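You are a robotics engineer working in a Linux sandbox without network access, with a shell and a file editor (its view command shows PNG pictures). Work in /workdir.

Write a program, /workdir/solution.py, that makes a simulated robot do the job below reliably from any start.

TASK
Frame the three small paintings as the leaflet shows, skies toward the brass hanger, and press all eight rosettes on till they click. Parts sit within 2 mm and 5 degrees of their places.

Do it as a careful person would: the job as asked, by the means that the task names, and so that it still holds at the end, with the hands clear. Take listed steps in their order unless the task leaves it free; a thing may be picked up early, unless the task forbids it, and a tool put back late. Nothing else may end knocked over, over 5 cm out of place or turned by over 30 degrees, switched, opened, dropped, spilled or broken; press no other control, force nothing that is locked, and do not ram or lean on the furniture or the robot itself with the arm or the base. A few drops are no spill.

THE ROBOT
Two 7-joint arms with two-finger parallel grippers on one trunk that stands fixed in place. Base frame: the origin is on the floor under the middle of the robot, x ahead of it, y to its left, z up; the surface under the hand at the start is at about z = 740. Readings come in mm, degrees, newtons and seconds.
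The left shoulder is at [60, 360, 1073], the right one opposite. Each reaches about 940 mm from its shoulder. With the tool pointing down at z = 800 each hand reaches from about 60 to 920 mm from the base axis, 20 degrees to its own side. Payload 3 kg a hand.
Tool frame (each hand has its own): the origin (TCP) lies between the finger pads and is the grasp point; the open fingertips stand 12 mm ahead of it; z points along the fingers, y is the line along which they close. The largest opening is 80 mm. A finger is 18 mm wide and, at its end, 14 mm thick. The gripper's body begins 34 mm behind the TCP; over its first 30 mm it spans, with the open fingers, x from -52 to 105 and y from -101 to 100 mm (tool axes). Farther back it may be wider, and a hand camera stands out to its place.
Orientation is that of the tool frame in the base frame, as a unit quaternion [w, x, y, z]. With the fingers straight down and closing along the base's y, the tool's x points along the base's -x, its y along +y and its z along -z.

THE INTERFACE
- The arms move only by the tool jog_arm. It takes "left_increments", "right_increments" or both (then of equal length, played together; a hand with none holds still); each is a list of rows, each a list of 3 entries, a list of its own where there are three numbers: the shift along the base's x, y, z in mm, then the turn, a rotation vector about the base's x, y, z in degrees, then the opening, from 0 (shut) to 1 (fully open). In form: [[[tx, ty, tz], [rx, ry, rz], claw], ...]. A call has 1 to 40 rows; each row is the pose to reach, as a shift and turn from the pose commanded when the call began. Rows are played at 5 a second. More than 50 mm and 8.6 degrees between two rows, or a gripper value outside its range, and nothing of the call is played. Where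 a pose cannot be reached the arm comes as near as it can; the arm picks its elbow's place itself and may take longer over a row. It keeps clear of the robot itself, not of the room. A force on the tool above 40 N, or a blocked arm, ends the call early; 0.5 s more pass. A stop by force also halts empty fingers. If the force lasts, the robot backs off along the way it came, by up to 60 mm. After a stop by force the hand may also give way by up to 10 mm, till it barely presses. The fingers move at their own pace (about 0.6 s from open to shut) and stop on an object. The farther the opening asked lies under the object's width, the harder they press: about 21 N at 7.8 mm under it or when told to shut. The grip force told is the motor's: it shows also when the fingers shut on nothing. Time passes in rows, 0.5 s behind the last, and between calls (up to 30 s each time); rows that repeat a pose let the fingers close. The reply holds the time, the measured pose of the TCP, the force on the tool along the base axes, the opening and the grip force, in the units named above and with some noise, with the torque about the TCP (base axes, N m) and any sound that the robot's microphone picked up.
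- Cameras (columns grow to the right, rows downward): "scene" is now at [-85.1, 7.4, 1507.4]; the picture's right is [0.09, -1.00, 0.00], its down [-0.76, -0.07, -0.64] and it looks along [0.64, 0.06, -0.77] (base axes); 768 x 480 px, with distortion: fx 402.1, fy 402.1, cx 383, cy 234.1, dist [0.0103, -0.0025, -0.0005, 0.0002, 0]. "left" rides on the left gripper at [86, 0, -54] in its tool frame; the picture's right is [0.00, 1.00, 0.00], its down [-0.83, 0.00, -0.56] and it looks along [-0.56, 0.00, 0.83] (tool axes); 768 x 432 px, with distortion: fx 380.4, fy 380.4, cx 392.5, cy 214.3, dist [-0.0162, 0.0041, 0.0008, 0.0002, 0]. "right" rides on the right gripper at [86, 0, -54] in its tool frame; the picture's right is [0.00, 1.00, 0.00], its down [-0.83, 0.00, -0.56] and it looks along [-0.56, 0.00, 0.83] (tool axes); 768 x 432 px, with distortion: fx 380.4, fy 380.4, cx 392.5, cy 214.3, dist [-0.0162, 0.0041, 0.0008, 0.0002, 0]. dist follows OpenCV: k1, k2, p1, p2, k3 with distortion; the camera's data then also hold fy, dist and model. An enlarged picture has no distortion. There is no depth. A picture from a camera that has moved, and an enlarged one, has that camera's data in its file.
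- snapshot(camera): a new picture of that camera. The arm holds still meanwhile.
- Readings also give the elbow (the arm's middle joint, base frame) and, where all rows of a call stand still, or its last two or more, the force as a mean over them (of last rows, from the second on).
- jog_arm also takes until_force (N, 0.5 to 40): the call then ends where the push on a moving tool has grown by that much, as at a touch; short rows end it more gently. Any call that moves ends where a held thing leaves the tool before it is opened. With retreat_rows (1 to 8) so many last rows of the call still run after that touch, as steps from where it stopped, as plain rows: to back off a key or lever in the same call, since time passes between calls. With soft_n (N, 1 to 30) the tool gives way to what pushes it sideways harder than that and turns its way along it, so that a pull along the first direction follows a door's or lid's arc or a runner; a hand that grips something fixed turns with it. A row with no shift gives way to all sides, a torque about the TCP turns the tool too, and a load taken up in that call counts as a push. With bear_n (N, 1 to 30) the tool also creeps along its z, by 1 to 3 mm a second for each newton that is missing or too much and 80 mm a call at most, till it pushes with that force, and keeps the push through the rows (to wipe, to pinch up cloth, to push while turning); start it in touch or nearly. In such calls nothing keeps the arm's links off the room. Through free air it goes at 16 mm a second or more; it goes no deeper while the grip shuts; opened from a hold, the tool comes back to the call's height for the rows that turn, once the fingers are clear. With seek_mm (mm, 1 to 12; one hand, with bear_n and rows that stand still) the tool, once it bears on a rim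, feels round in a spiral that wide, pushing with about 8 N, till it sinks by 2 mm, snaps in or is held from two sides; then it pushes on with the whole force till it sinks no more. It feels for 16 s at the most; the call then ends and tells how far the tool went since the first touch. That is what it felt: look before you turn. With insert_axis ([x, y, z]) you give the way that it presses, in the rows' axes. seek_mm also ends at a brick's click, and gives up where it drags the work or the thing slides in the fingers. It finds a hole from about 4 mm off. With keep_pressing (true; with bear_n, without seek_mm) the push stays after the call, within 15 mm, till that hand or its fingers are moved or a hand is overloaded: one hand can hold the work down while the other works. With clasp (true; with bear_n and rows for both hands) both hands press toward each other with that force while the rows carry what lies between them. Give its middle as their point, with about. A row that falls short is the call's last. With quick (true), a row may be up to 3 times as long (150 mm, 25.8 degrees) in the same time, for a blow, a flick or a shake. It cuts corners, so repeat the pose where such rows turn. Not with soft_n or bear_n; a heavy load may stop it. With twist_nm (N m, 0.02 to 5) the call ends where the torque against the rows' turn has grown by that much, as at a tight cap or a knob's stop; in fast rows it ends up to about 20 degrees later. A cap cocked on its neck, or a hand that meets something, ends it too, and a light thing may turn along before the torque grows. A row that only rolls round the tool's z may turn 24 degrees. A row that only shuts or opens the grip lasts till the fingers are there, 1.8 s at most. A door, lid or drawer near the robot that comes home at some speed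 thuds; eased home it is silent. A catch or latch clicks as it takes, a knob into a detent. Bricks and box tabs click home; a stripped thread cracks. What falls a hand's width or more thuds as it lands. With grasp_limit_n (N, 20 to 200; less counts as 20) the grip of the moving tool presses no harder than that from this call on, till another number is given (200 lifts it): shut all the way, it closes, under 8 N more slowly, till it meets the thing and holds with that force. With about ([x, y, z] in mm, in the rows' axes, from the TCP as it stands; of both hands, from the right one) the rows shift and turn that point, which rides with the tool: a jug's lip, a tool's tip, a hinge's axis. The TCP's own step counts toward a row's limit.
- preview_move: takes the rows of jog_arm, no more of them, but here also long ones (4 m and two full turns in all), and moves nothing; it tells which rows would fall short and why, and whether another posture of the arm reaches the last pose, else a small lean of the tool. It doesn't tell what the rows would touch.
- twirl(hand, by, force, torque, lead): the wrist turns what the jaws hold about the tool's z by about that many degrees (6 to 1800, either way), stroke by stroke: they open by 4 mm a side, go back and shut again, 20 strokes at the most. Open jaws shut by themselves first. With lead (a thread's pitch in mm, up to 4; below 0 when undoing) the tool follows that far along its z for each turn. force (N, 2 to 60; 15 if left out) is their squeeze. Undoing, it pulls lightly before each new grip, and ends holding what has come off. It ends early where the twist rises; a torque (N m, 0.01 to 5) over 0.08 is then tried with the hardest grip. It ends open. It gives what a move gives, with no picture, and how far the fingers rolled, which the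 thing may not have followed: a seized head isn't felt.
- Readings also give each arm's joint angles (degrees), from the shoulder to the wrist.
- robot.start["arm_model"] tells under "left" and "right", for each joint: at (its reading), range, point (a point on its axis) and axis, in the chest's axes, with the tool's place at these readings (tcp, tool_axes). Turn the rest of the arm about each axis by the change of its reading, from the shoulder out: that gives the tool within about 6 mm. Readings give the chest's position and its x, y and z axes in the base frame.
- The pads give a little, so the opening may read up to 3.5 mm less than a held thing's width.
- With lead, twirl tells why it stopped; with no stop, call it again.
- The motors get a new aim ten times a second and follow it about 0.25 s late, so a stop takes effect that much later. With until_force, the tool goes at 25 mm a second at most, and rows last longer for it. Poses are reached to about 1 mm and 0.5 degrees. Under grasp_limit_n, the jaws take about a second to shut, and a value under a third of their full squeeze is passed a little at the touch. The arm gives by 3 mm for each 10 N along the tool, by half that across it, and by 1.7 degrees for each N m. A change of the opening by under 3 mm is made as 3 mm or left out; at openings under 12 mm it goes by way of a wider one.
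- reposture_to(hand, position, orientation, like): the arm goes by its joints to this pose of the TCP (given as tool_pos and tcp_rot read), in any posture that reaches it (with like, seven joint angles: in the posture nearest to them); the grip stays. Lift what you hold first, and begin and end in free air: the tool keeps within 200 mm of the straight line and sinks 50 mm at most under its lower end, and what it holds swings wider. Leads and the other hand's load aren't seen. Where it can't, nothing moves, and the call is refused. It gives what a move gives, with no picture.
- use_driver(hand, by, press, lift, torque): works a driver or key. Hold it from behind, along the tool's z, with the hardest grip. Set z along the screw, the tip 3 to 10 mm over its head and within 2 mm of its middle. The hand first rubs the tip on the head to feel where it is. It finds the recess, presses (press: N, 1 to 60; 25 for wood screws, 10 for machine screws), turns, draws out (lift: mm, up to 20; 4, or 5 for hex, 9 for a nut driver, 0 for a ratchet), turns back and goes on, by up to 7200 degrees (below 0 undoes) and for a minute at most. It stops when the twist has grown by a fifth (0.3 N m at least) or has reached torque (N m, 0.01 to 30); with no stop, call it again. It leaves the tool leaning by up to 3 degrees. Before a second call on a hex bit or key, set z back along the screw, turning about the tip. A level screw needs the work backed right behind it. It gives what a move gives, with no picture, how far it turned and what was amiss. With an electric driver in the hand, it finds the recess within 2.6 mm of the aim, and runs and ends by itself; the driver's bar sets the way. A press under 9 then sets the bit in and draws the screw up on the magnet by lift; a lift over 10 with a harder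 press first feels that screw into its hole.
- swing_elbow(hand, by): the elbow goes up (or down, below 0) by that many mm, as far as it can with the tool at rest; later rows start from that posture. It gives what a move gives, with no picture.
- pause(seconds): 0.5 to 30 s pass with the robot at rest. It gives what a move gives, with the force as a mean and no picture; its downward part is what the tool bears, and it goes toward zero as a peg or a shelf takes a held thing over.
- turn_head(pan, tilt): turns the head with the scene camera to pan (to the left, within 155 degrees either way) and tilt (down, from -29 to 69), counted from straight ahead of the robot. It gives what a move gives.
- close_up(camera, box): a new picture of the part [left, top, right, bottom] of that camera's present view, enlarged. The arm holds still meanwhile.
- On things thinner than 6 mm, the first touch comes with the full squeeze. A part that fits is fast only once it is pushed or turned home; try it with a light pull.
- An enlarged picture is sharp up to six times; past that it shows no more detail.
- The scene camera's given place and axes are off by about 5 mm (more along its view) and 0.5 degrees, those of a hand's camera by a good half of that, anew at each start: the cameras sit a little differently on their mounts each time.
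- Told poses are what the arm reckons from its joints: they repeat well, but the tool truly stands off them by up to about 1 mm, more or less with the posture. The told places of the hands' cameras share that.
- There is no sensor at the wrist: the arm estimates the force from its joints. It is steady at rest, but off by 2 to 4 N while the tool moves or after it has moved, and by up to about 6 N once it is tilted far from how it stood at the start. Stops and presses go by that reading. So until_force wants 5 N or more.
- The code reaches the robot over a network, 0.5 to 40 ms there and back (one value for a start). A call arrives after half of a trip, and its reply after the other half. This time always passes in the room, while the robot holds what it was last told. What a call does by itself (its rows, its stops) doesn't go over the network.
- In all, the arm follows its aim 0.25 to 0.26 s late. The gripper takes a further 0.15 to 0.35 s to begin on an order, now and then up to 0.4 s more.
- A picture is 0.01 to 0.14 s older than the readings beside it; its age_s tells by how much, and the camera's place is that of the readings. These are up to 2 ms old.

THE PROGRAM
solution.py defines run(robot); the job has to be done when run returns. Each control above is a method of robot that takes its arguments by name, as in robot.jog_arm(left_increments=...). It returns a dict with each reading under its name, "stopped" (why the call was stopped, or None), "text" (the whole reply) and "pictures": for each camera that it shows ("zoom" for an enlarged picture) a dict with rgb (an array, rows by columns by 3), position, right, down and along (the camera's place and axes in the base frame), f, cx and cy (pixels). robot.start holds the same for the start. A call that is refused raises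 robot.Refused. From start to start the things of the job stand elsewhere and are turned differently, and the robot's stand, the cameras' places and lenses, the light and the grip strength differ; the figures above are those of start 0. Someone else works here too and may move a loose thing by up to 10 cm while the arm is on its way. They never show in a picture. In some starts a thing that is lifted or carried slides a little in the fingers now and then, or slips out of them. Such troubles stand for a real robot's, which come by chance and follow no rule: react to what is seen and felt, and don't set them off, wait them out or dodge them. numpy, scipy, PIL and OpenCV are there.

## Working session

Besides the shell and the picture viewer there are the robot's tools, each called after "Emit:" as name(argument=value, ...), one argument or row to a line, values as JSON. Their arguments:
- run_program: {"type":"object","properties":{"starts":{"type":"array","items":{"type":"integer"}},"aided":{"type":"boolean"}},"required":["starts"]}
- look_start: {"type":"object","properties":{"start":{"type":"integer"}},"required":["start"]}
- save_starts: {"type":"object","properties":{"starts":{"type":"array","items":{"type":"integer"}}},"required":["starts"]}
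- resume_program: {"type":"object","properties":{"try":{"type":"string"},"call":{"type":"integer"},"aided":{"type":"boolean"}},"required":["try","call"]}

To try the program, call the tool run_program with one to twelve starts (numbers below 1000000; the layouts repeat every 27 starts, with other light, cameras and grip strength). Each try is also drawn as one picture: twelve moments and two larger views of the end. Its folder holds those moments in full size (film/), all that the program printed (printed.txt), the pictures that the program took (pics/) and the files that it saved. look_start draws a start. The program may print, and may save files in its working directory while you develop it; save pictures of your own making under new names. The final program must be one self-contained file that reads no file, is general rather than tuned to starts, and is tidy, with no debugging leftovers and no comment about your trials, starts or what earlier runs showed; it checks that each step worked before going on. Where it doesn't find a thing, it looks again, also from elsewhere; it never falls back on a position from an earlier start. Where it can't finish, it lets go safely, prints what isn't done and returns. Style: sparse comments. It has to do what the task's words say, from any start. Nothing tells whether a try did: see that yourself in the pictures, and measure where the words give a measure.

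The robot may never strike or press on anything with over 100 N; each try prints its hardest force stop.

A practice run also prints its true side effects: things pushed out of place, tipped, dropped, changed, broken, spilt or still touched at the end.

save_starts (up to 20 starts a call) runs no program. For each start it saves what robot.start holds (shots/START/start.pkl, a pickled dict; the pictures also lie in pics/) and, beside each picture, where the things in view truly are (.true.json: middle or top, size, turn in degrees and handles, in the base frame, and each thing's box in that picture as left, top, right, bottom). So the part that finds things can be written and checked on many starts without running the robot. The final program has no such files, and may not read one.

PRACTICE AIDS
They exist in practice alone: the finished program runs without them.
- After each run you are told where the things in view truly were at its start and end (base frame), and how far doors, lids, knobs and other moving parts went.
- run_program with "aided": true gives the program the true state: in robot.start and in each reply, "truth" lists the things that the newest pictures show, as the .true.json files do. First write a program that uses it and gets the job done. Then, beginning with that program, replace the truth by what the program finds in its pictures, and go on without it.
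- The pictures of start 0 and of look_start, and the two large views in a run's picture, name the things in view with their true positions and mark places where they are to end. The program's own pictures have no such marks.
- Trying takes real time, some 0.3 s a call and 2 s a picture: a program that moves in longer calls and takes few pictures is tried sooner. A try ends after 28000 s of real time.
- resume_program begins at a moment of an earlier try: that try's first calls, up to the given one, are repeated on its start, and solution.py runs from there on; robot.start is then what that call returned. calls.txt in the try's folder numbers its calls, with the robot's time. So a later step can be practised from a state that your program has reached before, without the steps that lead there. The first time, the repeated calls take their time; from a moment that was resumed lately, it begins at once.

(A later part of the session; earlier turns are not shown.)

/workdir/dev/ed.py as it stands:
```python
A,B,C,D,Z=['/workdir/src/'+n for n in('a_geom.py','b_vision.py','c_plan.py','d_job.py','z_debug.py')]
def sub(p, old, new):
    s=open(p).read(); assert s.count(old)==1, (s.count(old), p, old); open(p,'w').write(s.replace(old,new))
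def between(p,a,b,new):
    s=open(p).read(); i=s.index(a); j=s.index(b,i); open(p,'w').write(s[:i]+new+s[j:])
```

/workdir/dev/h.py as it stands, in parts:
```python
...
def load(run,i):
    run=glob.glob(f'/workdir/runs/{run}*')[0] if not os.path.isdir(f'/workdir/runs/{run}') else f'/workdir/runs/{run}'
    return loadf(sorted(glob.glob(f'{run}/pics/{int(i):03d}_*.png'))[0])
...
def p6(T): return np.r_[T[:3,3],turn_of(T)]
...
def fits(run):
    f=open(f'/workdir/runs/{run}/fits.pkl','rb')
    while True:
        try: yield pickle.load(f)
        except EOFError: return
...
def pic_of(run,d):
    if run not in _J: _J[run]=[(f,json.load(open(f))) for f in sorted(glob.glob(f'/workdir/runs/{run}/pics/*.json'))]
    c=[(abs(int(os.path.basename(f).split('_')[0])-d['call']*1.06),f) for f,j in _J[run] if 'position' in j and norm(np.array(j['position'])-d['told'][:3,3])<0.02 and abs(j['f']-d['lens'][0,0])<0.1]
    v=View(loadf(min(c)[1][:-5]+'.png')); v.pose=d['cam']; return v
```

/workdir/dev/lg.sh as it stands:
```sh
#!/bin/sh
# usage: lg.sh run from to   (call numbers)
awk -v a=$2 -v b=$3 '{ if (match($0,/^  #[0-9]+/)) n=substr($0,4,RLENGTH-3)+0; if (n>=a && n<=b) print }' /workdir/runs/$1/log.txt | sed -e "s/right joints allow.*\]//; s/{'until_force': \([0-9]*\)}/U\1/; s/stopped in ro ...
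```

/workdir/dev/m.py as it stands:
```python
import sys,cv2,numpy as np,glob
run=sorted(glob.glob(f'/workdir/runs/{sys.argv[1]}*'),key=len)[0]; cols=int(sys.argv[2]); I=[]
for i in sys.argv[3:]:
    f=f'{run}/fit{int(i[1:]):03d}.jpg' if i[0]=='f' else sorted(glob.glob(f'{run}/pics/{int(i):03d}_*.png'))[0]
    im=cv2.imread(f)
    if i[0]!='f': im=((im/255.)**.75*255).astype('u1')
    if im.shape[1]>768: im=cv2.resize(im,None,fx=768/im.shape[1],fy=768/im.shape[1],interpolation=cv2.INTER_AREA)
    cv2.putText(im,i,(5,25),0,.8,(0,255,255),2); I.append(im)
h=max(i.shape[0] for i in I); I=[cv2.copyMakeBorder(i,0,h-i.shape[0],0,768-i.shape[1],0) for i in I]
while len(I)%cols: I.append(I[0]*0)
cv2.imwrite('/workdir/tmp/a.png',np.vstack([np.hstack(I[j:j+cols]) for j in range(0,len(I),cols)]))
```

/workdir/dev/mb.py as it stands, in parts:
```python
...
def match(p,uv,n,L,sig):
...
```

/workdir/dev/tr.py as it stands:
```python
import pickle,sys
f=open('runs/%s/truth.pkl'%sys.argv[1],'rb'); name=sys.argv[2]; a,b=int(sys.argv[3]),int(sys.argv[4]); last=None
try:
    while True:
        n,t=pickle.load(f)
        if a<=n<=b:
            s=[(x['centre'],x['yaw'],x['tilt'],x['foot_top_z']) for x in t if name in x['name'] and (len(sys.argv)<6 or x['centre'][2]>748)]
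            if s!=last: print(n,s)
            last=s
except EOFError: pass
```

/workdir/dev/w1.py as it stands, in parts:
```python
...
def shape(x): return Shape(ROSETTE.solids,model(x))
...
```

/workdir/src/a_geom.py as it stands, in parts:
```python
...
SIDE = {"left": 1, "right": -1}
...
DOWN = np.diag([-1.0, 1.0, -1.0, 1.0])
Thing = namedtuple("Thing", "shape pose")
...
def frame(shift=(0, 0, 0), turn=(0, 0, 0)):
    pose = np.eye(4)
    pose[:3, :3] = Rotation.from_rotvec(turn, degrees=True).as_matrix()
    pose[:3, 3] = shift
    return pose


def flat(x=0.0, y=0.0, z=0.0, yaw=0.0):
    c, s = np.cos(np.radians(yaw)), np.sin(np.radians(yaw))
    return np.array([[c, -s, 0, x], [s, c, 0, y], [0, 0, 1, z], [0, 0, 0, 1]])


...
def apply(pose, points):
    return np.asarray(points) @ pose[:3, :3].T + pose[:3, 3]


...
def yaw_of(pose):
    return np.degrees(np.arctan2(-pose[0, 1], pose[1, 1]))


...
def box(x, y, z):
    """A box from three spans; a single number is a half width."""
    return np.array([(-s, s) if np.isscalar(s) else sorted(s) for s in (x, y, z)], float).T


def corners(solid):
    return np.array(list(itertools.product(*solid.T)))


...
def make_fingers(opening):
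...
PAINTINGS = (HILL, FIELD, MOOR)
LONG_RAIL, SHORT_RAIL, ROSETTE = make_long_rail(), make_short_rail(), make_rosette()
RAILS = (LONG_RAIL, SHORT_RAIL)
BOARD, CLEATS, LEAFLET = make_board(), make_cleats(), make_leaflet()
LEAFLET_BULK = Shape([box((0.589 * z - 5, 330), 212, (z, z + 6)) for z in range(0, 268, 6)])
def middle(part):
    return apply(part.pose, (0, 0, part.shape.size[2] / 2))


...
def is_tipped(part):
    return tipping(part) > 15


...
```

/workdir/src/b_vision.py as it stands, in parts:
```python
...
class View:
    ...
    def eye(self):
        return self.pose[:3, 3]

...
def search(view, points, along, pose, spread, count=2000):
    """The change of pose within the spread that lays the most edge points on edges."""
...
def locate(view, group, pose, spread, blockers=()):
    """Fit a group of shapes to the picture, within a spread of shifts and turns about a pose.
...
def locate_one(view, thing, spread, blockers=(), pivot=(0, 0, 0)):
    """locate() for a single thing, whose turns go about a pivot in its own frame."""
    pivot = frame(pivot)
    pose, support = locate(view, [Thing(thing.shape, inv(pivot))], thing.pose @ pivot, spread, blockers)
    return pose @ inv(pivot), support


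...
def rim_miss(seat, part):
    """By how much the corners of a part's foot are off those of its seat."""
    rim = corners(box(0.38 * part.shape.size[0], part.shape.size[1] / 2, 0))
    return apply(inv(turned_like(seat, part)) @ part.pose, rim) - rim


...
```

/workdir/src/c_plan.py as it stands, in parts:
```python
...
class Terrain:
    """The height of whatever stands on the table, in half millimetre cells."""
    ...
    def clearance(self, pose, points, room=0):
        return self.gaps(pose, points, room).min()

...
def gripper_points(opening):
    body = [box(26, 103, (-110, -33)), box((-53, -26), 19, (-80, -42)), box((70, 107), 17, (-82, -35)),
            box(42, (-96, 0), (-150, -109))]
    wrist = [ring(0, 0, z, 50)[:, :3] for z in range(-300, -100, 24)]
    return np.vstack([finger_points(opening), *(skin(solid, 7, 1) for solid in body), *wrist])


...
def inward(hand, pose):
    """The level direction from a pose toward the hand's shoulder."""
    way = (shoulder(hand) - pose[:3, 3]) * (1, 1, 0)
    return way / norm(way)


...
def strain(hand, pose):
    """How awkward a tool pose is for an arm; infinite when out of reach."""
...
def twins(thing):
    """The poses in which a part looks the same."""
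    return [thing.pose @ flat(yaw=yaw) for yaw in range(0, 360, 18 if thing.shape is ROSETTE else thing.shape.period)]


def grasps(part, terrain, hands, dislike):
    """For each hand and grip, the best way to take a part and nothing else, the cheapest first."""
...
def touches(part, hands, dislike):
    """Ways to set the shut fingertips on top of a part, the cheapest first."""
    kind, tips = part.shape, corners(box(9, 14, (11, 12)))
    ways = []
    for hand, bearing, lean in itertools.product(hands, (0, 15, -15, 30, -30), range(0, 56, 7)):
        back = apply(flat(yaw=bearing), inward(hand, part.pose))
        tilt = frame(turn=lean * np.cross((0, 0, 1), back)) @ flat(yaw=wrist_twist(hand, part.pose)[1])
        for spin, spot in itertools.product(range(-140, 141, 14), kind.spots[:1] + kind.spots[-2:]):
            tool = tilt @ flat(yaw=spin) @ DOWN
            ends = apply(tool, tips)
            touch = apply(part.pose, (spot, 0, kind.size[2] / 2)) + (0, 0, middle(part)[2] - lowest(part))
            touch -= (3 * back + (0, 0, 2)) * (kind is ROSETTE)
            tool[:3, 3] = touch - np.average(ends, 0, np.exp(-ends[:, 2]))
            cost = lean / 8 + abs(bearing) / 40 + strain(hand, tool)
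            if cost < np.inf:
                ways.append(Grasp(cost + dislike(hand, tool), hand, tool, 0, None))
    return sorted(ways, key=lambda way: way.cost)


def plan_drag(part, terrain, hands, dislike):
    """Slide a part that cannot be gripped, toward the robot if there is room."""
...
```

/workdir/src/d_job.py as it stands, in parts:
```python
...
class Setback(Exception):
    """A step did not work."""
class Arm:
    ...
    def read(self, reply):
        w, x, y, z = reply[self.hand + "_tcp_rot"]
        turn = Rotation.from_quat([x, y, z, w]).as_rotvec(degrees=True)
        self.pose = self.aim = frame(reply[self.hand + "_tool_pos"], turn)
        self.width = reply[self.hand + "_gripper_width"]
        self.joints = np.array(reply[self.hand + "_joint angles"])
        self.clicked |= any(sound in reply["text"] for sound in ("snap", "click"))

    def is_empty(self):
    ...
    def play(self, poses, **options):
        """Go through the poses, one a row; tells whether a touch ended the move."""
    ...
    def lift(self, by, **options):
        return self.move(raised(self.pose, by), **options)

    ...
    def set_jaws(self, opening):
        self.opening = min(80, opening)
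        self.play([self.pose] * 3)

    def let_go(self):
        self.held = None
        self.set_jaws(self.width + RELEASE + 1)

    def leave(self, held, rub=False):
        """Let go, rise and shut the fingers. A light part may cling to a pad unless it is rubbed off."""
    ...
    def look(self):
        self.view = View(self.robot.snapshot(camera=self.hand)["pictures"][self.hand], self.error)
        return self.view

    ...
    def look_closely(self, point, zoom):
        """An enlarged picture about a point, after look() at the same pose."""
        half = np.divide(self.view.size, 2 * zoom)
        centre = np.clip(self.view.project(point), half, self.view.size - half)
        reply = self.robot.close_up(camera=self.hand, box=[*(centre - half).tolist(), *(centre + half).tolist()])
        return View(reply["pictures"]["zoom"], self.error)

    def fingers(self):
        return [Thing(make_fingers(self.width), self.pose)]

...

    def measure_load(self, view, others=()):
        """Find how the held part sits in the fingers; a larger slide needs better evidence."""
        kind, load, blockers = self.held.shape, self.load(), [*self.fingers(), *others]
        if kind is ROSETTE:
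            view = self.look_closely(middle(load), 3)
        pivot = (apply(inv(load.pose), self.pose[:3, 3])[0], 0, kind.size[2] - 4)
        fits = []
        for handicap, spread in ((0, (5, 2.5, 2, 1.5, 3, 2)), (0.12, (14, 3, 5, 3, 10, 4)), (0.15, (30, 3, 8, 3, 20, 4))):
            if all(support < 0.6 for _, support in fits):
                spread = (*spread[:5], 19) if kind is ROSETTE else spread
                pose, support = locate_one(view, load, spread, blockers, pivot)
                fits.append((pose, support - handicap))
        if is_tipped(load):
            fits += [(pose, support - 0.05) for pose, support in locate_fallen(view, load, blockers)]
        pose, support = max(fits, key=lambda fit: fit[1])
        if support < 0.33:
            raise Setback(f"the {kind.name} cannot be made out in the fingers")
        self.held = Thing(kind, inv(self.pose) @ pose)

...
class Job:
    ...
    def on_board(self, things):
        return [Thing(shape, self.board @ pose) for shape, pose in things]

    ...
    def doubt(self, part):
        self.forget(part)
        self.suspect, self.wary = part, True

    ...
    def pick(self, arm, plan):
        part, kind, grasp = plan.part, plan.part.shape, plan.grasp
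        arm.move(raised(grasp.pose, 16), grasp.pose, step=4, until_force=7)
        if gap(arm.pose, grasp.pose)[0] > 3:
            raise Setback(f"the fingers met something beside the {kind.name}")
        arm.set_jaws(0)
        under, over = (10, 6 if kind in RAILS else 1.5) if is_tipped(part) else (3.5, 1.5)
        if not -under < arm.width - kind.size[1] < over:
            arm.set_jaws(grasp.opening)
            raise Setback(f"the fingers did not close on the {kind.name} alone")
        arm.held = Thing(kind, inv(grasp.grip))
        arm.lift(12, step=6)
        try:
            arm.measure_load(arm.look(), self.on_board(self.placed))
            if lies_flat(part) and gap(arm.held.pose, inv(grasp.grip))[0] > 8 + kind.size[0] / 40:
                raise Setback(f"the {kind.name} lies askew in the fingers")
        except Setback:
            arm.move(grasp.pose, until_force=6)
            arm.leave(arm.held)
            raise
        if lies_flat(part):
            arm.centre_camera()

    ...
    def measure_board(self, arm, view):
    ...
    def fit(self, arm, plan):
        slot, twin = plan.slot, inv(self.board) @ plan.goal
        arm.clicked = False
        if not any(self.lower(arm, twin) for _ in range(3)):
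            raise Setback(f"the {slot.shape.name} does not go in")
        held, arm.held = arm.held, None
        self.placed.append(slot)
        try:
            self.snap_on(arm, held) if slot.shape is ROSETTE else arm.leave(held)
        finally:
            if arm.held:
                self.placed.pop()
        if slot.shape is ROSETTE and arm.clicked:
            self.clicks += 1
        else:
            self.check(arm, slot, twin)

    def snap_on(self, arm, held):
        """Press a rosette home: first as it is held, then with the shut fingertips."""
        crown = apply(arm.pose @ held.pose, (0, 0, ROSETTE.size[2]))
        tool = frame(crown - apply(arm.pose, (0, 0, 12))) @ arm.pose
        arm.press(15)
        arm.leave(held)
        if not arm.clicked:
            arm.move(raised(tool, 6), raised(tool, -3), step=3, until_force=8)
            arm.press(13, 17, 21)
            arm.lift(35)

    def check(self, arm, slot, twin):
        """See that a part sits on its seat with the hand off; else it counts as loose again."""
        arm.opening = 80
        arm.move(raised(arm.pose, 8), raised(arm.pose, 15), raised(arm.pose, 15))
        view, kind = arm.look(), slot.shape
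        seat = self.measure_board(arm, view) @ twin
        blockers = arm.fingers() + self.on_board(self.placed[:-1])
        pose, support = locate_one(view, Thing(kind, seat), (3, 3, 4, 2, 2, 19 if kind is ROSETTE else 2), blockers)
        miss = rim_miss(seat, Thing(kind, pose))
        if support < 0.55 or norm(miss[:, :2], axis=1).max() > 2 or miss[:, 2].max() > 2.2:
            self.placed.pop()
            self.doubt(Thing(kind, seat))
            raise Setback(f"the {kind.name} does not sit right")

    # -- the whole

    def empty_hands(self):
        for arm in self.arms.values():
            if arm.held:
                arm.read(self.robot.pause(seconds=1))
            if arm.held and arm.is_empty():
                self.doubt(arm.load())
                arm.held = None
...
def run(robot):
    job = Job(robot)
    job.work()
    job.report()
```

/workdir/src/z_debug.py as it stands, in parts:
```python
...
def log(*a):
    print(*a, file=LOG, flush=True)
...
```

```bash
cd /workdir; cat dev/h.py; cat > dev/ml.py <<'E'
import re,glob,sys,numpy as np,collections
np.set_printoptions(precision=2,suppress=True,linewidth=200)
S=collections.defaultdict(list)
for d in sorted(glob.glob('runs/%s*'%sys.argv[1])):
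    first=True
    for l in open(d+'/log.txt'):
        if l.startswith('approach '): first=True
        m=re.match(r'\s+fit(\d+) measure_load (.*?) q ([\d.]+) d \[(.*?)\]',l)
        if m:
            k=m[2].split()[-1] if 'paint' in m[2] else m[2]
            S[k,first].append([float(m[3]),*map(float,m[4].split())])
        if l.startswith('measure_load'): first=False
for k in sorted(S):
    a=np.array(S[k]); print(k,len(a),'q10/50',np.percentile(a[:,0],[2,10,50]),'|d|50',np.percentile(abs(a[:,1:]),50,axis=0),'90',np.percentile(abs(a[:,1:]),90,axis=0),'max',abs(a[:,1:]).max(0))
E
python3 dev/ml.py 023
```

```text
import sys,json,glob,time,os
src=''.join(open(f).read() for f in sorted(glob.glob('/workdir/src/[a-y]_*.py')))
exec(compile(src,'core','exec'))
np.set_printoptions(precision=2,suppress=True,linewidth=200)
def loadf(f):
    p=json.load(open(f[:-4]+'.json')); p['rgb']=cv2.imread(f)[:,:,::-1].copy(); return p
def load(run,i):
    run=glob.glob(f'/workdir/runs/{run}*')[0] if not os.path.isdir(f'/workdir/runs/{run}') else f'/workdir/runs/{run}'
    return loadf(sorted(glob.glob(f'{run}/pics/{int(i):03d}_*.png'))[0])
def draw(view,items,blockers=(),gamma=.75,up=1):
    im=np.ascontiguousarray((np.clip(view.rgb/255,0,1)**gamma*255).astype('u1')[:,:,::-1])
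    if up!=1: im=cv2.resize(im,None,fx=up,fy=up,interpolation=cv2.INTER_CUBIC)
    for k,(group,pose) in enumerate(items):
        P,D=visible_edges(view,group,pose,blockers)
        for u,v in (view.project(P,pose)+.5)*up-.5: im[int(round(v)),int(round(u))]=[(0,255,0),(255,255,0),(255,0,255)][k%3]
    return im
def mont(I,cols,name='/workdir/tmp/a.png'):
    h=max(i.shape[0] for i in I); w=max(i.shape[1] for i in I)
    I=[cv2.copyMakeBorder(i,0,h-i.shape[0],0,w-i.shape[1],0) for i in I]
    while len(I)%cols: I.append(I[0]*0)
    cv2.imwrite(name,np.vstack([np.hstack(I[j:j+cols]) for j in range(0,len(I),cols)]))
def p6(T): return np.r_[T[:3,3],turn_of(T)]
def kind_of(t):
    n=t['name']
    return HILL if 'hill' in n else FIELD if 'field' in n else MOOR if 'moor' in n else LONG_RAIL if 'long' in n else SHORT_RAIL if 'short' in n else ROSETTE if 'rosette' in n else None
def true_thing(t):
    k=kind_of(t); return Thing(k,flat(t['centre'][0],t['centre'][1],TABLE,t['yaw']+(90 if k in PAINTINGS else 18 if k is ROSETTE else 0)))
def alone(shape): return [Thing(shape, SAME)]
import pickle
def fits(run):
    f=open(f'/workdir/runs/{run}/fits.pkl','rb')
    while True:
        try: yield pickle.load(f)
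        except EOFError: return
_J={}
def pic_of(run,d):
    if run not in _J: _J[run]=[(f,json.load(open(f))) for f in sorted(glob.glob(f'/workdir/runs/{run}/pics/*.json'))]
    c=[(abs(int(os.path.basename(f).split('_')[0])-d['call']*1.06),f) for f,j in _J[run] if 'position' in j and norm(np.array(j['position'])-d['told'][:3,3])<0.02 and abs(j['f']-d['lens'][0,0])<0.1]
    v=View(loadf(min(c)[1][:-5]+'.png')); v.pose=d['cam']; return v
('long rail', False) 36 q10/50 [0.83 0.88 0.93] |d|50 [0.2  0.09 0.12 0.08 0.06 0.05] 90 [0.45 0.38 0.38 0.2  0.15 0.15] max [1.15 0.76 0.54 0.31 0.55 0.18]
('long rail', True) 12 q10/50 [0.92 0.92 0.95] |d|50 [0.52 0.4  0.57 0.19 0.19 0.23] 90 [1.01 0.68 1.15 0.46 0.38 0.46] max [1.06 0.73 1.16 0.55 0.39 0.63]
('painting', False) 88 q10/50 [0.71 0.76 0.87] |d|50 [0.18 0.26 0.31 0.24 0.34 0.23] 90 [1.53 0.98 1.11 1.1  1.65 0.78] max [5.05 2.02 2.37 1.73 2.34 1.79]
('painting', True) 25 q10/50 [0.75 0.81 0.91] |d|50 [0.48 0.97 0.32 0.27 0.24 0.19] 90 [1.26 1.77 0.98 0.84 1.11 0.59] max [2.84 1.84 2.35 1.7  3.14 1.48]
('rosette', False) 129 q10/50 [0.61 0.68 0.75] |d|50 [0.19 0.16 0.19 0.15 0.12 0.2 ] 90 [0.58 0.4  0.45 0.54 1.39 0.67] max [1.42 1.32 0.78 1.38 3.84 3.99]
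('rosette', True) 54 q10/50 [0.63 0.7  0.78] |d|50 [0.8  0.25 0.87 0.15 0.73 2.35] 90 [ 1.63  0.68  1.39  0.53  1.13 18.15] max [ 4.11  1.3   1.88  1.49  2.78 18.6 ]
('short rail', False) 64 q10/50 [0.73 0.77 0.9 ] |d|50 [0.26 0.15 0.12 0.18 0.11 0.04] 90 [1.81 0.42 0.39 0.55 0.29 0.1 ] max [3.22 0.64 1.1  0.78 1.28 0.14]
('short rail', True) 26 q10/50 [0.87 0.89 0.94] |d|50 [0.3  0.2  0.43 0.21 0.18 0.15] 90 [1.23 0.58 0.94 0.52 0.55 0.52] max [1.46 0.66 1.16 0.6  1.02 0.84]
```

```bash
cd /workdir; cat > dev/h0.py <<'E'
from h import *
import re,collections
from multiprocessing import Pool
KIND={k.name:k for k in (*PAINTINGS,*RAILS,ROSETTE)}
def one(run):
    F=list(fits(run)); out=[]; i=0; first=None; width=20
    for l in open(f'/workdir/runs/{run}/log.txt'):
        m=re.search(r'\] w ([\d.]+)',l)
        if m: width=float(m[1])
        if l.startswith('approach '): first=None
        m=re.match(r'\s+fit(\d+) (\w+) (.*?) q ([\d.]+) d',l)
        if not m or m[2]=='likeliest' or m[3]=='leaflet': continue
        d=F[i]; i+=1
        assert d['name']==m[3]
        if m[2]!='measure_load' or d['spread'][0]>6: continue
        kind=KIND[m[3]]
        if first is None:
            first=d; 
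        v=pic_of(run,d)
        pose=d['cam']@inv(first['cam'])@first['out']
        tool=d['told']@inv(CAM)
        piv=frame((apply(inv(first['out']),(first['told']@inv(CAM))[:3,3])*0))
        # pivot is unknown offline: recover from the logged 'at'
        at=np.array(re.search(r'at \[(.*?)\]',l)[1].split(),float)
        p=apply(inv(d['out']),at[:3])
        if first is d: p0=p
        o,q=locate(v,[Thing(kind,frame(p0))],pose,(.15,.15,.15,.15,.15,.15),[Thing(make_fingers(width),tool)])
        dev=p6(inv(pose@frame(p0))@d['out']@frame(p))
        out.append((run[4:],int(m[1]),m[3],first is d,float(m[4]),q,dev))
    return out
CAM=np.eye(4); CAM[:3,:3]=np.array([[0,1,0],[-.829,0,-.559],[-.559,0,.829]]).T; CAM[:3,3]=(86,0,-54)
if __name__=='__main__':
    R=sum(Pool(6).map(one,[os.path.basename(r) for r in sorted(glob.glob('/workdir/runs/%s*'%sys.argv[1]))]),[])
    pickle.dump(R,open('/workdir/tmp/h0.pkl','wb'))
    for name in ('painting','long','short','rosette'):
        a=[r for r in R if name in r[2] and not r[3]]
        print(name,len(a),'q0 pct',np.percentile([r[5] for r in a],[5,10,25,50,75]),'qfree-q0',np.percentile([r[4]-r[5] for r in a],[25,50,75,90,95]))
E
cd dev; nproc; python3 h0.py 023; python3 - <<'E'
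import pickle,numpy as np
np.set_printoptions(precision=1,suppress=True)
for r in pickle.load(open('/workdir/tmp/h0.pkl','rb')):
    if 'paint' in r[2] and (r[0] in('start12','start14') and r[1]<80 ): print(r[0],r[1],r[2][:5],r[3],'%.2f %.2f'%r[4:6],r[6])
E
```

```text
2
painting 88 q0 pct [0.43 0.55 0.7  0.8  0.89] qfree-q0 [-0.02  0.05  0.16  0.32  0.43]
long 36 q0 pct [0.85 0.86 0.89 0.92 0.94] qfree-q0 [-0.01  0.    0.02  0.05  0.05]
short 64 q0 pct [0.77 0.78 0.84 0.88 0.91] qfree-q0 [-0.01  0.    0.02  0.05  0.06]
rosette 127 q0 pct [0.44 0.57 0.69 0.73 0.78] qfree-q0 [-0.01  0.01  0.06  0.13  0.22]
start12 26 moor  True 0.97 0.97 [ 0. -0. -0.  0.  0. -0.]
start12 27 moor  False 0.78 0.77 [ 0.1 -0.1  0.1  0.3 -0.2  0. ]
start12 29 moor  False 0.77 0.87 [ 0.2  0.3  0.9  0.9 -1.8  0.7]
start12 31 moor  False 0.83 0.85 [ 0.1 -0.1  0.2  0.6 -0.5  0.1]
start12 33 moor  False 0.86 0.62 [-0.1 -0.   0.   0.1 -0.9  0.1]
start12 40 hill  True 0.96 0.97 [ 0. -0.  0.  0.  0. -0.]
start12 41 hill  False 0.91 0.91 [ 0.2 -0.5  1.2 -1.  -1.9 -0.9]
start12 43 hill  False 0.87 0.91 [ 0.  -1.   2.5 -2.1 -3.3 -1.7]
start12 45 hill  False 0.87 0.93 [ 0.1 -1.   2.7 -2.3 -3.6 -1.8]
start12 47 hill  False 0.85 0.93 [-0.  -1.1  2.7 -2.2 -3.5 -1.8]
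start12 49 hill  False 0.88 0.81 [ 0.1 -0.7  2.5 -1.3 -4.6 -1.4]
start12 51 hill  False 0.85 0.83 [ 0.2 -0.8  2.7 -1.4 -5.2 -1.5]
start12 53 hill  False 0.85 0.88 [ 0.3 -0.6  2.3 -1.  -5.  -1.2]
start12 55 hill  False 0.87 0.41 [ 0.2 -0.7  3.2 -1.2 -7.3 -1.6]
start12 57 hill  False 0.96 0.33 [ 0.5 -0.2  2.1  0.5 -7.  -0.4]
start12 59 hill  False 0.90 0.26 [ 0.5 -0.3  2.6  0.2 -7.7 -0.7]
start12 61 hill  False 0.88 0.31 [ 0.6 -0.3  2.7  0.1 -8.  -0.8]
start12 63 hill  False 0.90 0.33 [ 0.5 -0.4  2.8  0.  -8.1 -0.9]
start12 70 hill  True 0.95 0.93 [-0. -0. -0.  0. -0.  0.]
start12 71 hill  False 0.94 0.78 [-0.   0.1  0.2  0.  -0.9  0.2]
start12 73 hill  False 0.93 0.76 [-0.  -0.  -0.1 -0.1 -0.6  0. ]
start12 75 hill  False 0.86 0.76 [-0.2  0.  -0.3 -0.  -0.3  0.1]
start12 79 field True 0.89 0.91 [ 0. -0. -0. -0. -0. -0.]
start14 30 hill  True 0.97 0.97 [ 0. -0. -0. -0.  0.  0.]
start14 31 hill  False 0.83 0.97 [ 0.   0.3  0.7  0.5 -1.   0.7]
start14 33 hill  False 0.93 0.93 [-0.  -0.   0.  -0.2 -0.1  0.1]
start14 35 hill  False 0.98 0.97 [-0.1 -0.   0.1 -0.  -0.1  0.1]
start14 37 hill  False 0.74 0.68 [-5.   0.  -0.2  0.3  0.1  0. ]
start14 43 moor  True 0.93 0.92 [-0.  0.  0.  0.  0. -0.]
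start14 50 moor  True 0.85 0.88 [-0.  0.  0. -0. -0.  0.]
start14 55 moor  True 0.95 0.95 [ 0.  0.  0. -0. -0. -0.]
start14 64 moor  True 0.87 0.88 [-0. -0. -0.  0.  0.  0.]
start14 65 moor  False 0.73 0.76 [-0.1 -0.3 -1.  -0.   1.4 -0.6]
start14 67 moor  False 0.89 0.84 [-0.1 -0.4 -0.9 -0.4  1.2 -0.8]
start14 69 moor  False 0.76 0.55 [-0.  -0.3 -1.2 -0.4  1.5 -0.6]
start14 77 field True 0.89 0.86 [-0. -0.  0. -0. -0. -0.]
start14 78 field False 0.91 0.91 [-0.1 -0.1 -0.3  0.   0.4 -0.1]
```

```bash
cd /workdir; sh dev/lg.sh 023_start14 62 80 200 | grep -v "fit[0-9]* measure_board" | tail -22;  python3 dev/tr.py 023_start14 hill 66 80; python3 dev/m.py 023_start14 2 f35 f37
```

```text
 #62 jog_ l n3 [ 0. 0. 37.4] -> [661.8, 204.7, 859.8] w 80.0 F [1.6, -0.6, -0.3] t 130.1 
 #63 jog_ l n26 [-299.81 428.17 134.81] -> [362.0, 633.0, 994.5] w 80.0 F [0.7, 0.5, -0.4] t 135.8 
 #64 jog_ l n2 [-12. 17. 5.5] -> [350.2, 649.4, 1000.5] w 80.0 F [2.0, -1.3, 0.4] t 136.7 
survey 16 loose of 16, 2 examined (7.2s)
choose FIT moor painting at [522.04 -86.59 744.5 -14.45] tip 0 foot 0.0 -> [ 0. -75.] cost -0.2 left tool [522.04 -86.59 756.2 -14.45] open 74 grip [ 0. 16.2 0. ] (1.1s)
 #67 jog_ l n26 [ 119.33 -511.1 -121.04] -> [469.5, 138.7, 879.3] w 80.0 F [0.7, 1.6, -0.8] t 145.9 
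 #68 jog_ l n12 [ 52.54 -225.29 -53.1 ] -> [522.0, -87.1, 825.9] w 80.0 F [0.1, 0.8, -0.9] t 148.8 
 fit41 inspect moor painting q 0.95 d [-0.22 0.84 -0.2 0.02 0. 0.12] at [522.03 -85.72 739.8 -14.33] truth [522.0, -85.0, 744.0] yaw -105.0 tilt 0 z [740.0, 749.0]
 #70 jog_ l n5 [ -0.1 1.41 -49.7 ] -> [522.3, -85.4, 776.7] w 74.1 F [0.7, -0.5, -0.1] t 151.1 
 #71 jog_ l n2 [-0.4 -0.29 -0.5 ] U8 -> [521.7, -85.4, 776.0] w 74.1 F [0.3, -0.9, 0.5] t 152.2 
 fit42 approach moor painting q 0.92 d [ 0.63 -0.19 0.06 0.02 -0.05 0.05] at [522.47 -86.03 740.06 -14.28] truth [522.0, -85.0, 744.0] yaw -105.0 tilt 0 z [740.0, 749.0]
approach FIT moor painting at [521.9 -85.69 744.5 -14.33] tip 0 foot 0.0 -> [ 0. -75.] cost 0.1 left tool [522.53 -86.05 756.2 -14.33] open 74 grip [ 0. 16.2 0. ] (7.5s)
 #73 jog_ l n6 [ 0.63 -0.36 -20. ] U7 -> [522.0, -86.2, 756.4] w 74.1 F [1.9, -0.2, 0.7] t 154.0 
 #74 jog_ l n3 [-0.53 -0.15 0.2 ] -> [522.0, -86.1, 756.4] w 56.8 F [1.7, -0.4, 0.8] t 155.6 
 #75 jog_ l n3 [ 0. 0. 12.] -> [521.9, -85.8, 768.2] w 56.8 F [2.2, -0.5, 0.4] t 156.7 
 fit43 measure_load moor painting q 0.93 d [-0.11 -1.06 -0.12 0.46 0.15 0.13] at [521.56 -86.8 751.88 -14.24] 
measure_load tool in part [ 0.08 1.15 16.31 -0.46 -0.15 -0.13] tip 0 (0.1s)
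 #77 jog_ l n12 [138.73 140.56 31.82] -> [624.1, 17.2, 800.1] w 43.7 F [0.8, 0.3, 1.6] t 158.9 stopped in row 9 (left hand): the held thing left the tool; the commanded pose is now the measured one
SETBACK the left arm did not get there: stopped in row 9 (left hand): the held thing left the tool; the commanded pose is now the measured one
 #78 paus r n1 0 -> [350.3, -650.0, 1000.0] w 80.0 F [0.3, 0.7, 0.1] t 160.4 
 #79 jog_ l n4 [ 0. 0. 60.1] -> [624.0, 17.2, 859.9] w 0.0 F [1.9, 0.1, -0.3] t 161.7 
 #80 jog_ l n26 [-214.06 494.37 109.45] -> [409.4, 511.4, 969.6] w 79.6 F [2.0, 0.3, 0.5] t 168.1 
66 [([660.0, 205.0, 750.0], -90.0, 0, [746.0, 755.0])]
```

View /workdir/tmp/a.png

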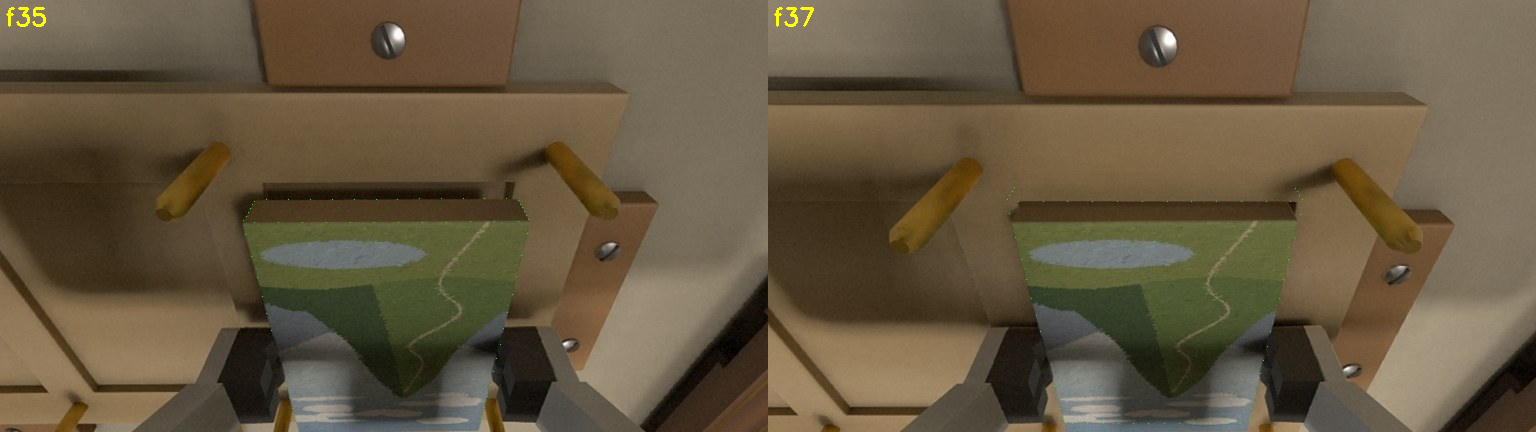

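```bash
cd /workdir; cat > tmp/p.py <<'E'
import sys; sys.path.insert(0,'dev')
from ed import *
between(D, '''    def measure_load(self''', '''        if is_tipped(load):
            fits +=''', '''    def measure_load(self, view, others, play=0.7):
        """Find how the held part sits in the fingers; a larger slide needs better evidence."""
        kind, load, blockers = self.held.shape, self.load(), [*self.fingers(), *others]
        if kind is ROSETTE:
            view = self.look_closely(middle(load), 3)
        pivot = (apply(inv(load.pose), self.pose[:3, 3])[0], 0, kind.size[2] - 4)
        fits = []
        for handicap, spread in ((0, (0.2,) * 6), (0.1, (5, play, 2, play, 3, play)),
                                 (0.22, (14, 3, 5, 3, 10, 4)), (0.25, (30, 3, 8, 3, 20, 4))):
            if all(support < 0.9 - 1.5 * handicap for _, support in fits):
                spread = (*spread[:5], 19) if kind is ROSETTE else spread
                pose, support = locate_one(view, load, spread, blockers, pivot)
                fits.append((pose, support - handicap))
''')
sub(D, "support - 0.05) for pose, support in locate_fallen", "support - 0.15) for pose, support in locate_fallen")
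sub(D, '''        if support < 0.33:
            raise Setback(f"the {kind.name} cannot be made out in the fingers")''', '''        if support < 0.25:
            raise Setback(f"the {kind.name} cannot be made out in the fingers")''')
sub(D, "arm.measure_load(arm.look(), self.on_board(self.placed))", "arm.measure_load(arm.look(), self.on_board(self.placed), play=2)")
sub(D, '''        self.opening = min(80, opening)
        self.play([self.pose] * 3)
''', '''        self.opening = min(80, opening)
        try:
            self.play([self.pose] * 3)
        except Setback:     # a jolt of the jaws can trip the force stop
            self.play([self.pose] * 3)
''')
between(D, '''        held, arm.held = arm.held, None
        self.placed''', '''    def snap_on''', '''        held, arm.held = arm.held, None
        self.placed.append(slot)
        try:
            self.snap_on(arm, held) if slot.shape is ROSETTE else arm.leave(held)
            if not arm.clicked:
                self.check(arm, slot.shape, twin)
        except Setback:
            if arm.held or not arm.clicked:
                self.placed.pop()
                self.doubt(Thing(slot.shape, self.board @ twin))
            raise
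        finally:
            self.clicks += arm.clicked and not arm.held

''')
sub(D, '''        slot, twin = plan.slot, inv(self.board) @ plan.goal
        arm.clicked = False
''', '''        slot, twin = plan.slot, inv(self.board) @ plan.goal
        arm.clicked = False
''')
sub(D, '''        self.clicked |= any(sound in reply["text"] for sound in ("snap", "click"))
''', '''        self.clicked |= any(sound in reply["text"] for sound in ("snap", "click"))
''')
between(D, '''    def check(self''', '''    # -- the whole''', '''    def check(self, arm, kind, twin):
        """See that the last part sits on its seat with the hand off."""
        arm.opening = 80
        arm.lift(15, step=6)
        view = arm.look()
        seat = self.measure_board(arm, view) @ twin
        blockers = arm.fingers() + self.on_board(self.placed[:-1])
        pose, support = locate_one(view, Thing(kind, seat), (3, 3, 4, 2, 2, 19 if kind is ROSETTE else 2), blockers)
        miss = rim_miss(seat, Thing(kind, pose))
        if support < 0.55 or norm(miss[:, :2], axis=1).max() > 2 or miss[:, 2].max() > 2.2:
            raise Setback(f"the {kind.name} does not sit right")

''')
E
python3 tmp/p.py; grep -h -o "heard[^;]*" runs/023_*/log.txt | sort | uniq -c | sort -rn | head; cat dev/u7.py | head -40
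cat > dev/u9.py <<'E'
from h import *
board=flat(660.06,29.07,740,0.17); leaflet=board@flat(164.64,-93.55,0,1.54)
terrain=Terrain([Thing(LEAFLET_BULK,leaflet),Thing(BOARD,board)])
for xy in ((888,-307),(891.8,-308.1)):
    part=Thing(ROSETTE,flat(*xy,740,-11.7))
    print(apply(inv(leaflet),middle(part)))
    g=grasps(part,terrain,SIDE,lambda *a:0)
    for w in g[:5]: print(w.cost,w.hand,p6(w.pose@DOWN),w.opening)
    t=touches(part,SIDE,lambda *a:0); print(len(t))
    ok=[w for w in t if terrain.clearance(w.pose,gripper_points(0),2)>3]; print(len(ok))
    for w in ok[:5]: print(w.cost,w.hand,p6(w.pose@DOWN))
    print(plan_drag(part,terrain,SIDE,lambda *a:0).cost)
E
cd dev; python3 u9.py
```

```text
     47 heard: snap
from h import *
import pickle
lay=pickle.load(open('/workdir/tmp/lay.pkl','rb'))
class Rb: pass
for s in map(int,sys.argv[1:]) if sys.argv[1:] else range(27):
    B,L,T=lay[s]; r=Rb(); r.start=pickle.load(open(f'/workdir/shots/{s}/start.pkl','rb')); j=Job(r)
    j.board,j.leaflet=B,L; j.loose=[true_thing(t) for t in T]
    j.slots=[Thing(kind, flat(0, y, 6)) for kind, y in zip(PAINTINGS, (75, 0, -75))]+[Thing(LONG_RAIL, flat(x, 0, 9, 90)) for x in (50, -50)]+[Thing(SHORT_RAIL, flat(0, y, 9)) for _, y in PINS[::2]]+[Thing(ROSETTE, flat(x, y, 27)) for x, y in PINS]
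    o=[]; t0=time.time()
    for n in range(30):
        if not j.loose: break
        try: p=j.choose()
        except Setback as e:
            o.append('FAIL '+str(e)+str([x.pose[:2,3] for x in j.loose if x.shape.name in str(e)]))
            k=[x for x in j.loose if x.shape.name in str(e)]
            if not k: j.placed.append(j.open_slots()[0]); continue
            j.loose=[x for x in j.loose if x is not k[0]]; j.placed.append([x for x in j.open_slots() if x.shape is k[0].shape][0]); continue
        j.loose=[x for x in j.loose if x is not p.part]
        if p.slot: j.placed.append(p.slot)
        else: j.loose.append(Thing(p.part.shape,p.goal@p.part.pose if p.act=='drag' else p.goal))
        if p.grasp.grip is None: o.append('DRAG'+p.part.shape.name[0]+'%.0f'%lean_of(p.grasp.pose@DOWN)+str(p.goal[:2,3].round())); continue
        pitch=round(180-lean_of(p.grasp.grip)); spot=round(abs(p.grasp.grip[0,3])); sp=p.grasp.opening-p.part.shape.size[1]
        o.append(p.part.shape.name[0].upper()+('' if p.slot else '>')+p.grasp.hand[0]+(f'p{pitch}' if pitch else '')+(f'o{spot}' if spot else '')+(f't{sp:.0f}' if sp<10 else ''))
    print(s,' '.join(o),'%.0fs'%(time.time()-t0),flush=True)
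[  55.74 -244.78    6.7 ]
1048
0
inf
[  59.51 -245.99    6.7 ]
1048
0
inf
```

```bash
cd /workdir; cat > tmp/p.py <<'E'
import sys; sys.path.insert(0,'dev')
from ed import *
sub(C, "itertools.product(hands, (0, 15, -15, 30, -30), range(0, 56, 7))", "itertools.product(hands, range(-75, 76, 15), range(0, 56, 7))")
sub(C, "range(0, 360, 18 if thing.shape is ROSETTE else thing.shape.period)", "range(0, 360, 9 if thing.shape is ROSETTE else thing.shape.period)")
E
python3 tmp/p.py
cat > dev/u9.py <<'E'
from h import *
board=flat(660.06,29.07,740,0.17); leaflet=board@flat(164.64,-93.55,0,1.54)
terrain=Terrain([Thing(LEAFLET_BULK,leaflet),Thing(BOARD,board)])
for y in (-295,-302,-308,-320,-340):
  o=[]
  for x in (860,880,892,905,925,950):
    part=Thing(ROSETTE,flat(x,y,740,-11.7)); t0=time.time()
    g=grasps(part,terrain,SIDE,lambda *a:0); t1=time.time()
    d=plan_drag(part,terrain,SIDE,lambda *a:0)
    o.append('%5.1f/%5.1f (%.1f %.1f)'%(g[0].cost if g else np.inf,d.cost,t1-t0,time.time()-t1))
  print(y,*o)
E
cd dev; python3 u9.py
```

```text
-295   inf/ 17.1 (0.2 1.3)   inf/ 22.0 (0.1 1.1)   inf/  inf (0.1 0.9)   inf/  inf (0.1 0.8)   inf/  inf (0.1 0.6)   inf/  inf (0.1 0.5)
-302   7.9/ 17.5 (0.1 1.0)   inf/ 22.0 (0.1 1.1)   inf/  inf (0.1 1.0)   inf/  inf (0.2 0.8)   inf/  inf (0.1 0.7)   inf/  inf (0.1 0.5)
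-308   5.5/ 17.5 (0.2 0.6)   inf/ 21.9 (0.2 1.1)   inf/  inf (0.2 1.0)   inf/  inf (0.2 0.8)   inf/  inf (0.1 0.7)   inf/  inf (0.1 0.4)
-320   2.9/ 16.2 (0.3 0.5)   5.5/ 18.6 (0.3 0.6)   7.3/ 19.6 (0.3 0.6)   inf/ 20.6 (0.2 0.7)   inf/  inf (0.1 0.6)   inf/  inf (0.0 0.4)
-340   2.8/ 14.6 (0.4 0.5)   4.9/ 15.6 (0.3 0.5)   6.0/ 16.5 (0.3 0.5)   9.1/ 17.6 (0.2 0.5)   inf/  inf (0.1 0.6)   inf/  inf (0.0 0.5)
```

```bash
cd /workdir; cat > dev/u9.py <<'E'
from h import *
board=flat(660.06,29.07,740,0.17); leaflet=board@flat(164.64,-93.55,0,1.54)
terrain=Terrain([Thing(LEAFLET_BULK,leaflet),Thing(BOARD,board)])
part=Thing(ROSETTE,flat(892,-308,740,-11.7))
P=gripper_points(0); R=[]
for w in touches(part,SIDE,lambda *a:0):
    q=apply(inv(leaflet)@w.pose,P)
    # signed distance to the tent
    d=np.maximum.reduce([np.abs(q[:,1])-210,(0.589*(q[:,2]-3)-q[:,0])*0.86,q[:,2]-262])
    i=d.argmin(); R.append((min(d[i],q[:,2].min()*2),q[:,2].min(),P[i],q[i],w))
R.sort(key=lambda r:-r[0])
for r in R[:8]: print('%.1f %.1f'%r[:2],r[2],r[3],'cost %.1f'%r[4].cost,'yaw %.0f'%yaw_of(r[4].pose),r[4].pose[:3,2])
E
cd dev; python3 u9.py; cd ..; python3 dev/m.py 023_start17 2 f190 f191
```

```text
1.8 6.6 [-53.   0. -42.] [  49.08 -211.8    87.18] cost 7.6 yaw 85 [ 0.38  0.43 -0.82]
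1.8 6.6 [-53.   0. -42.] [  49.08 -211.8    87.18] cost 7.6 yaw 85 [ 0.38  0.43 -0.82]
1.4 0.7 [ 19.5 -41.2 -33. ] [  40.97 -212.83   77.8 ] cost 8.6 yaw -163 [ 0.63  0.42 -0.66]
1.4 0.7 [ 19.5 -41.2 -33. ] [  40.97 -212.83   77.8 ] cost 8.6 yaw -163 [ 0.63  0.42 -0.66]
1.3 1.0 [ 70.  17. -35.] [  50.17 -189.3    90.65] cost 8.8 yaw -83 [ 0.38  0.43 -0.82]
1.3 1.0 [ 70.  17. -35.] [  50.17 -189.3    90.65] cost 8.8 yaw -83 [ 0.38  0.43 -0.82]
0.3 0.2 [-53. -19. -42.] [  51.42 -206.63   90.94] cost 7.4 yaw 99 [ 0.38  0.43 -0.82]
0.3 0.2 [-53. -19. -42.] [  51.42 -206.63   90.94] cost 7.4 yaw 99 [ 0.38  0.43 -0.82]
```

View /workdir/tmp/a.png

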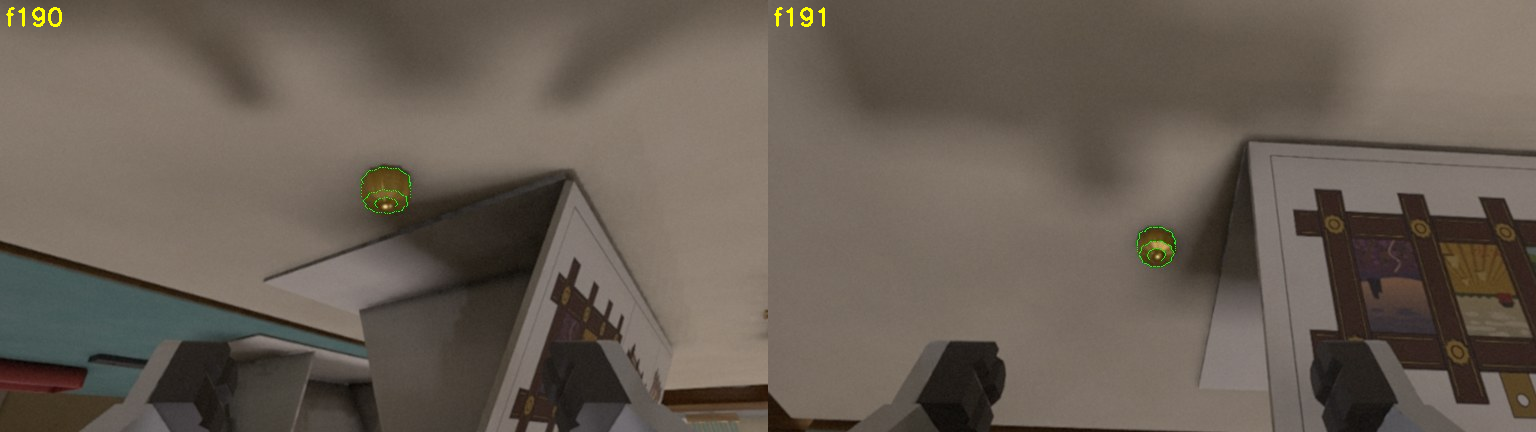

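Emit:
save_starts(
  starts=[44,71,125],
)

```text
shots/44: start.pkl, pics/000_scene.true.json, pics/000_right.true.json, pics/000_left.true.json
shots/71: start.pkl, pics/000_scene.true.json, pics/000_right.true.json, pics/000_left.true.json
shots/125: start.pkl, pics/000_scene.true.json, pics/000_right.true.json, pics/000_left.true.json
```

```bash
cd /workdir; cat > dev/u10.py <<'E'
from h import *
from scipy.optimize import differential_evolution
board=flat(660.06,29.07,740,0.17); leaflet=board@flat(164.64,-93.55,0,1.54)
part=Thing(ROSETTE,flat(892,-308,740,-11.7))
def clear(pose,P):
    q=apply(inv(leaflet)@pose,P)
    side=np.abs(q[:,1])-210; face=(0.589*(q[:,2]-3)-q[:,0])*0.86
    dcard=np.hypot(np.maximum(side,0),np.maximum(np.abs(face+2)-2,0))+np.minimum(np.maximum(side,np.abs(face+2)-2),0)
    deep=np.maximum(side+40,face)
    return np.minimum(dcard,deep).min(),q[:,2].min()
tips=corners(box(9,14,(11,12)))
def drag(x):
    b,lean,spin,off=x
    back=apply(flat(yaw=b),inward('right',part.pose))
    tool=frame(turn=lean*np.cross((0,0,1),back))@flat(yaw=spin)@DOWN
    ends=apply(tool,tips); touch=middle(part)+(0,off,6.7)-(3*back+(0,0,2))
    tool[:3,3]=touch-np.average(ends,0,np.exp(-ends[:,2])); return tool
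def grasp(x):
    yaw,pitch,roll,dx=x
    h=3+12*np.cos(np.radians(pitch))+9*abs(np.sin(np.radians(pitch)))+25*abs(np.sin(np.radians(roll)))
    return flat(892,-308,740,yaw)@flat(dx,0,h)@frame(turn=(roll,0,0))@frame(turn=(0,pitch,0))@DOWN
for name,f,P,B in (('drag',drag,gripper_points(0),[(-80,80),(0,70),(-180,180),(-0.1,0)]),('drag off',drag,gripper_points(0),[(-80,80),(0,70),(-180,180),(-4,0)]),('grasp',grasp,gripper_points(28),[(-180,180),(-55,55),(-.1,.1),(-.1,.1)]),('grasp dx',grasp,gripper_points(28),[(-180,180),(-55,55),(-.1,.1),(-4,4)]),('grasp roll',grasp,gripper_points(28),[(-180,180),(-55,55),(-10,10),(-3,3)])):
    def cost(x):
        t=f(x); s=strain('right',t)
        if s==np.inf: return 100
        c,z=clear(t,P); return -min(c,3*z+3)+0.02*s
    r=min((differential_evolution(cost,B,seed=s,maxiter=60,popsize=25,tol=1e-4,polish=False) for s in range(2)),key=lambda r:r.fun)
    t=f(r.x); print(name,r.x,np.array(clear(t,P)),'strain %.1f'%strain('right',t))
E
cd dev; python3 u10.py; grep -n "714" ../src/c_plan.py
```

```text
drag [ 58.19  32.31 -59.53  -0.1 ] [14.34  3.78] strain 4.2
drag off [ 58.06  31.95 -58.5   -3.97] [15.12  4.04] strain 4.1
grasp [ 59.13 -26.59   0.1   -0.1 ] [6.51 1.17] strain 3.3
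grasp dx [ 56.86 -26.14   0.1   -4.  ] [9.11 2.04] strain 3.0
grasp roll [ 57.66 -26.2    1.35  -2.98] [9.29 2.1 ] strain 3.3
103:    if not 150 < reach < 714.4 or twist > 150 or across > 330:
```

```bash
cd /workdir; python3 - <<'E'
import json
for s in (17,44,71,125):
    t=json.load(open(f'shots/{s}/pics/000_scene.true.json'))
    t=t if isinstance(t,list) else t.get('things',t)
    print(s,[(x['name'].split()[-2][:5],x['centre'][:2]) for x in t if 'rosette' in x['name'] or 'hill' in x['name'] or 'leaf' in x['name']])
E
```

```text
17 [('hill', [501.0, -44.0]), ('brass', [559.0, 43.0]), ('brass', [664.0, -189.0]), ('brass', [698.0, -266.0]), ('brass', [575.0, -245.0]), ('brass', [684.0, -341.0]), ('brass', [691.0, -142.0]), ('brass', [892.0, -308.0])]
44 [('hill', [501.0, -44.0]), ('brass', [559.0, 43.0]), ('brass', [664.0, -189.0]), ('brass', [698.0, -266.0]), ('brass', [575.0, -245.0]), ('brass', [684.0, -341.0]), ('brass', [691.0, -142.0]), ('brass', [892.0, -308.0])]
71 [('hill', [501.0, -44.0]), ('brass', [559.0, 43.0]), ('brass', [664.0, -189.0]), ('brass', [698.0, -266.0]), ('brass', [575.0, -245.0]), ('brass', [684.0, -341.0]), ('brass', [691.0, -142.0]), ('brass', [892.0, -308.0])]
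125 [('hill', [501.0, -44.0]), ('brass', [559.0, 43.0]), ('brass', [663.0, -189.0]), ('brass', [698.0, -266.0]), ('brass', [575.0, -245.0]), ('brass', [684.0, -342.0]), ('brass', [691.0, -142.0]), ('brass', [892.0, -308.0])]
```

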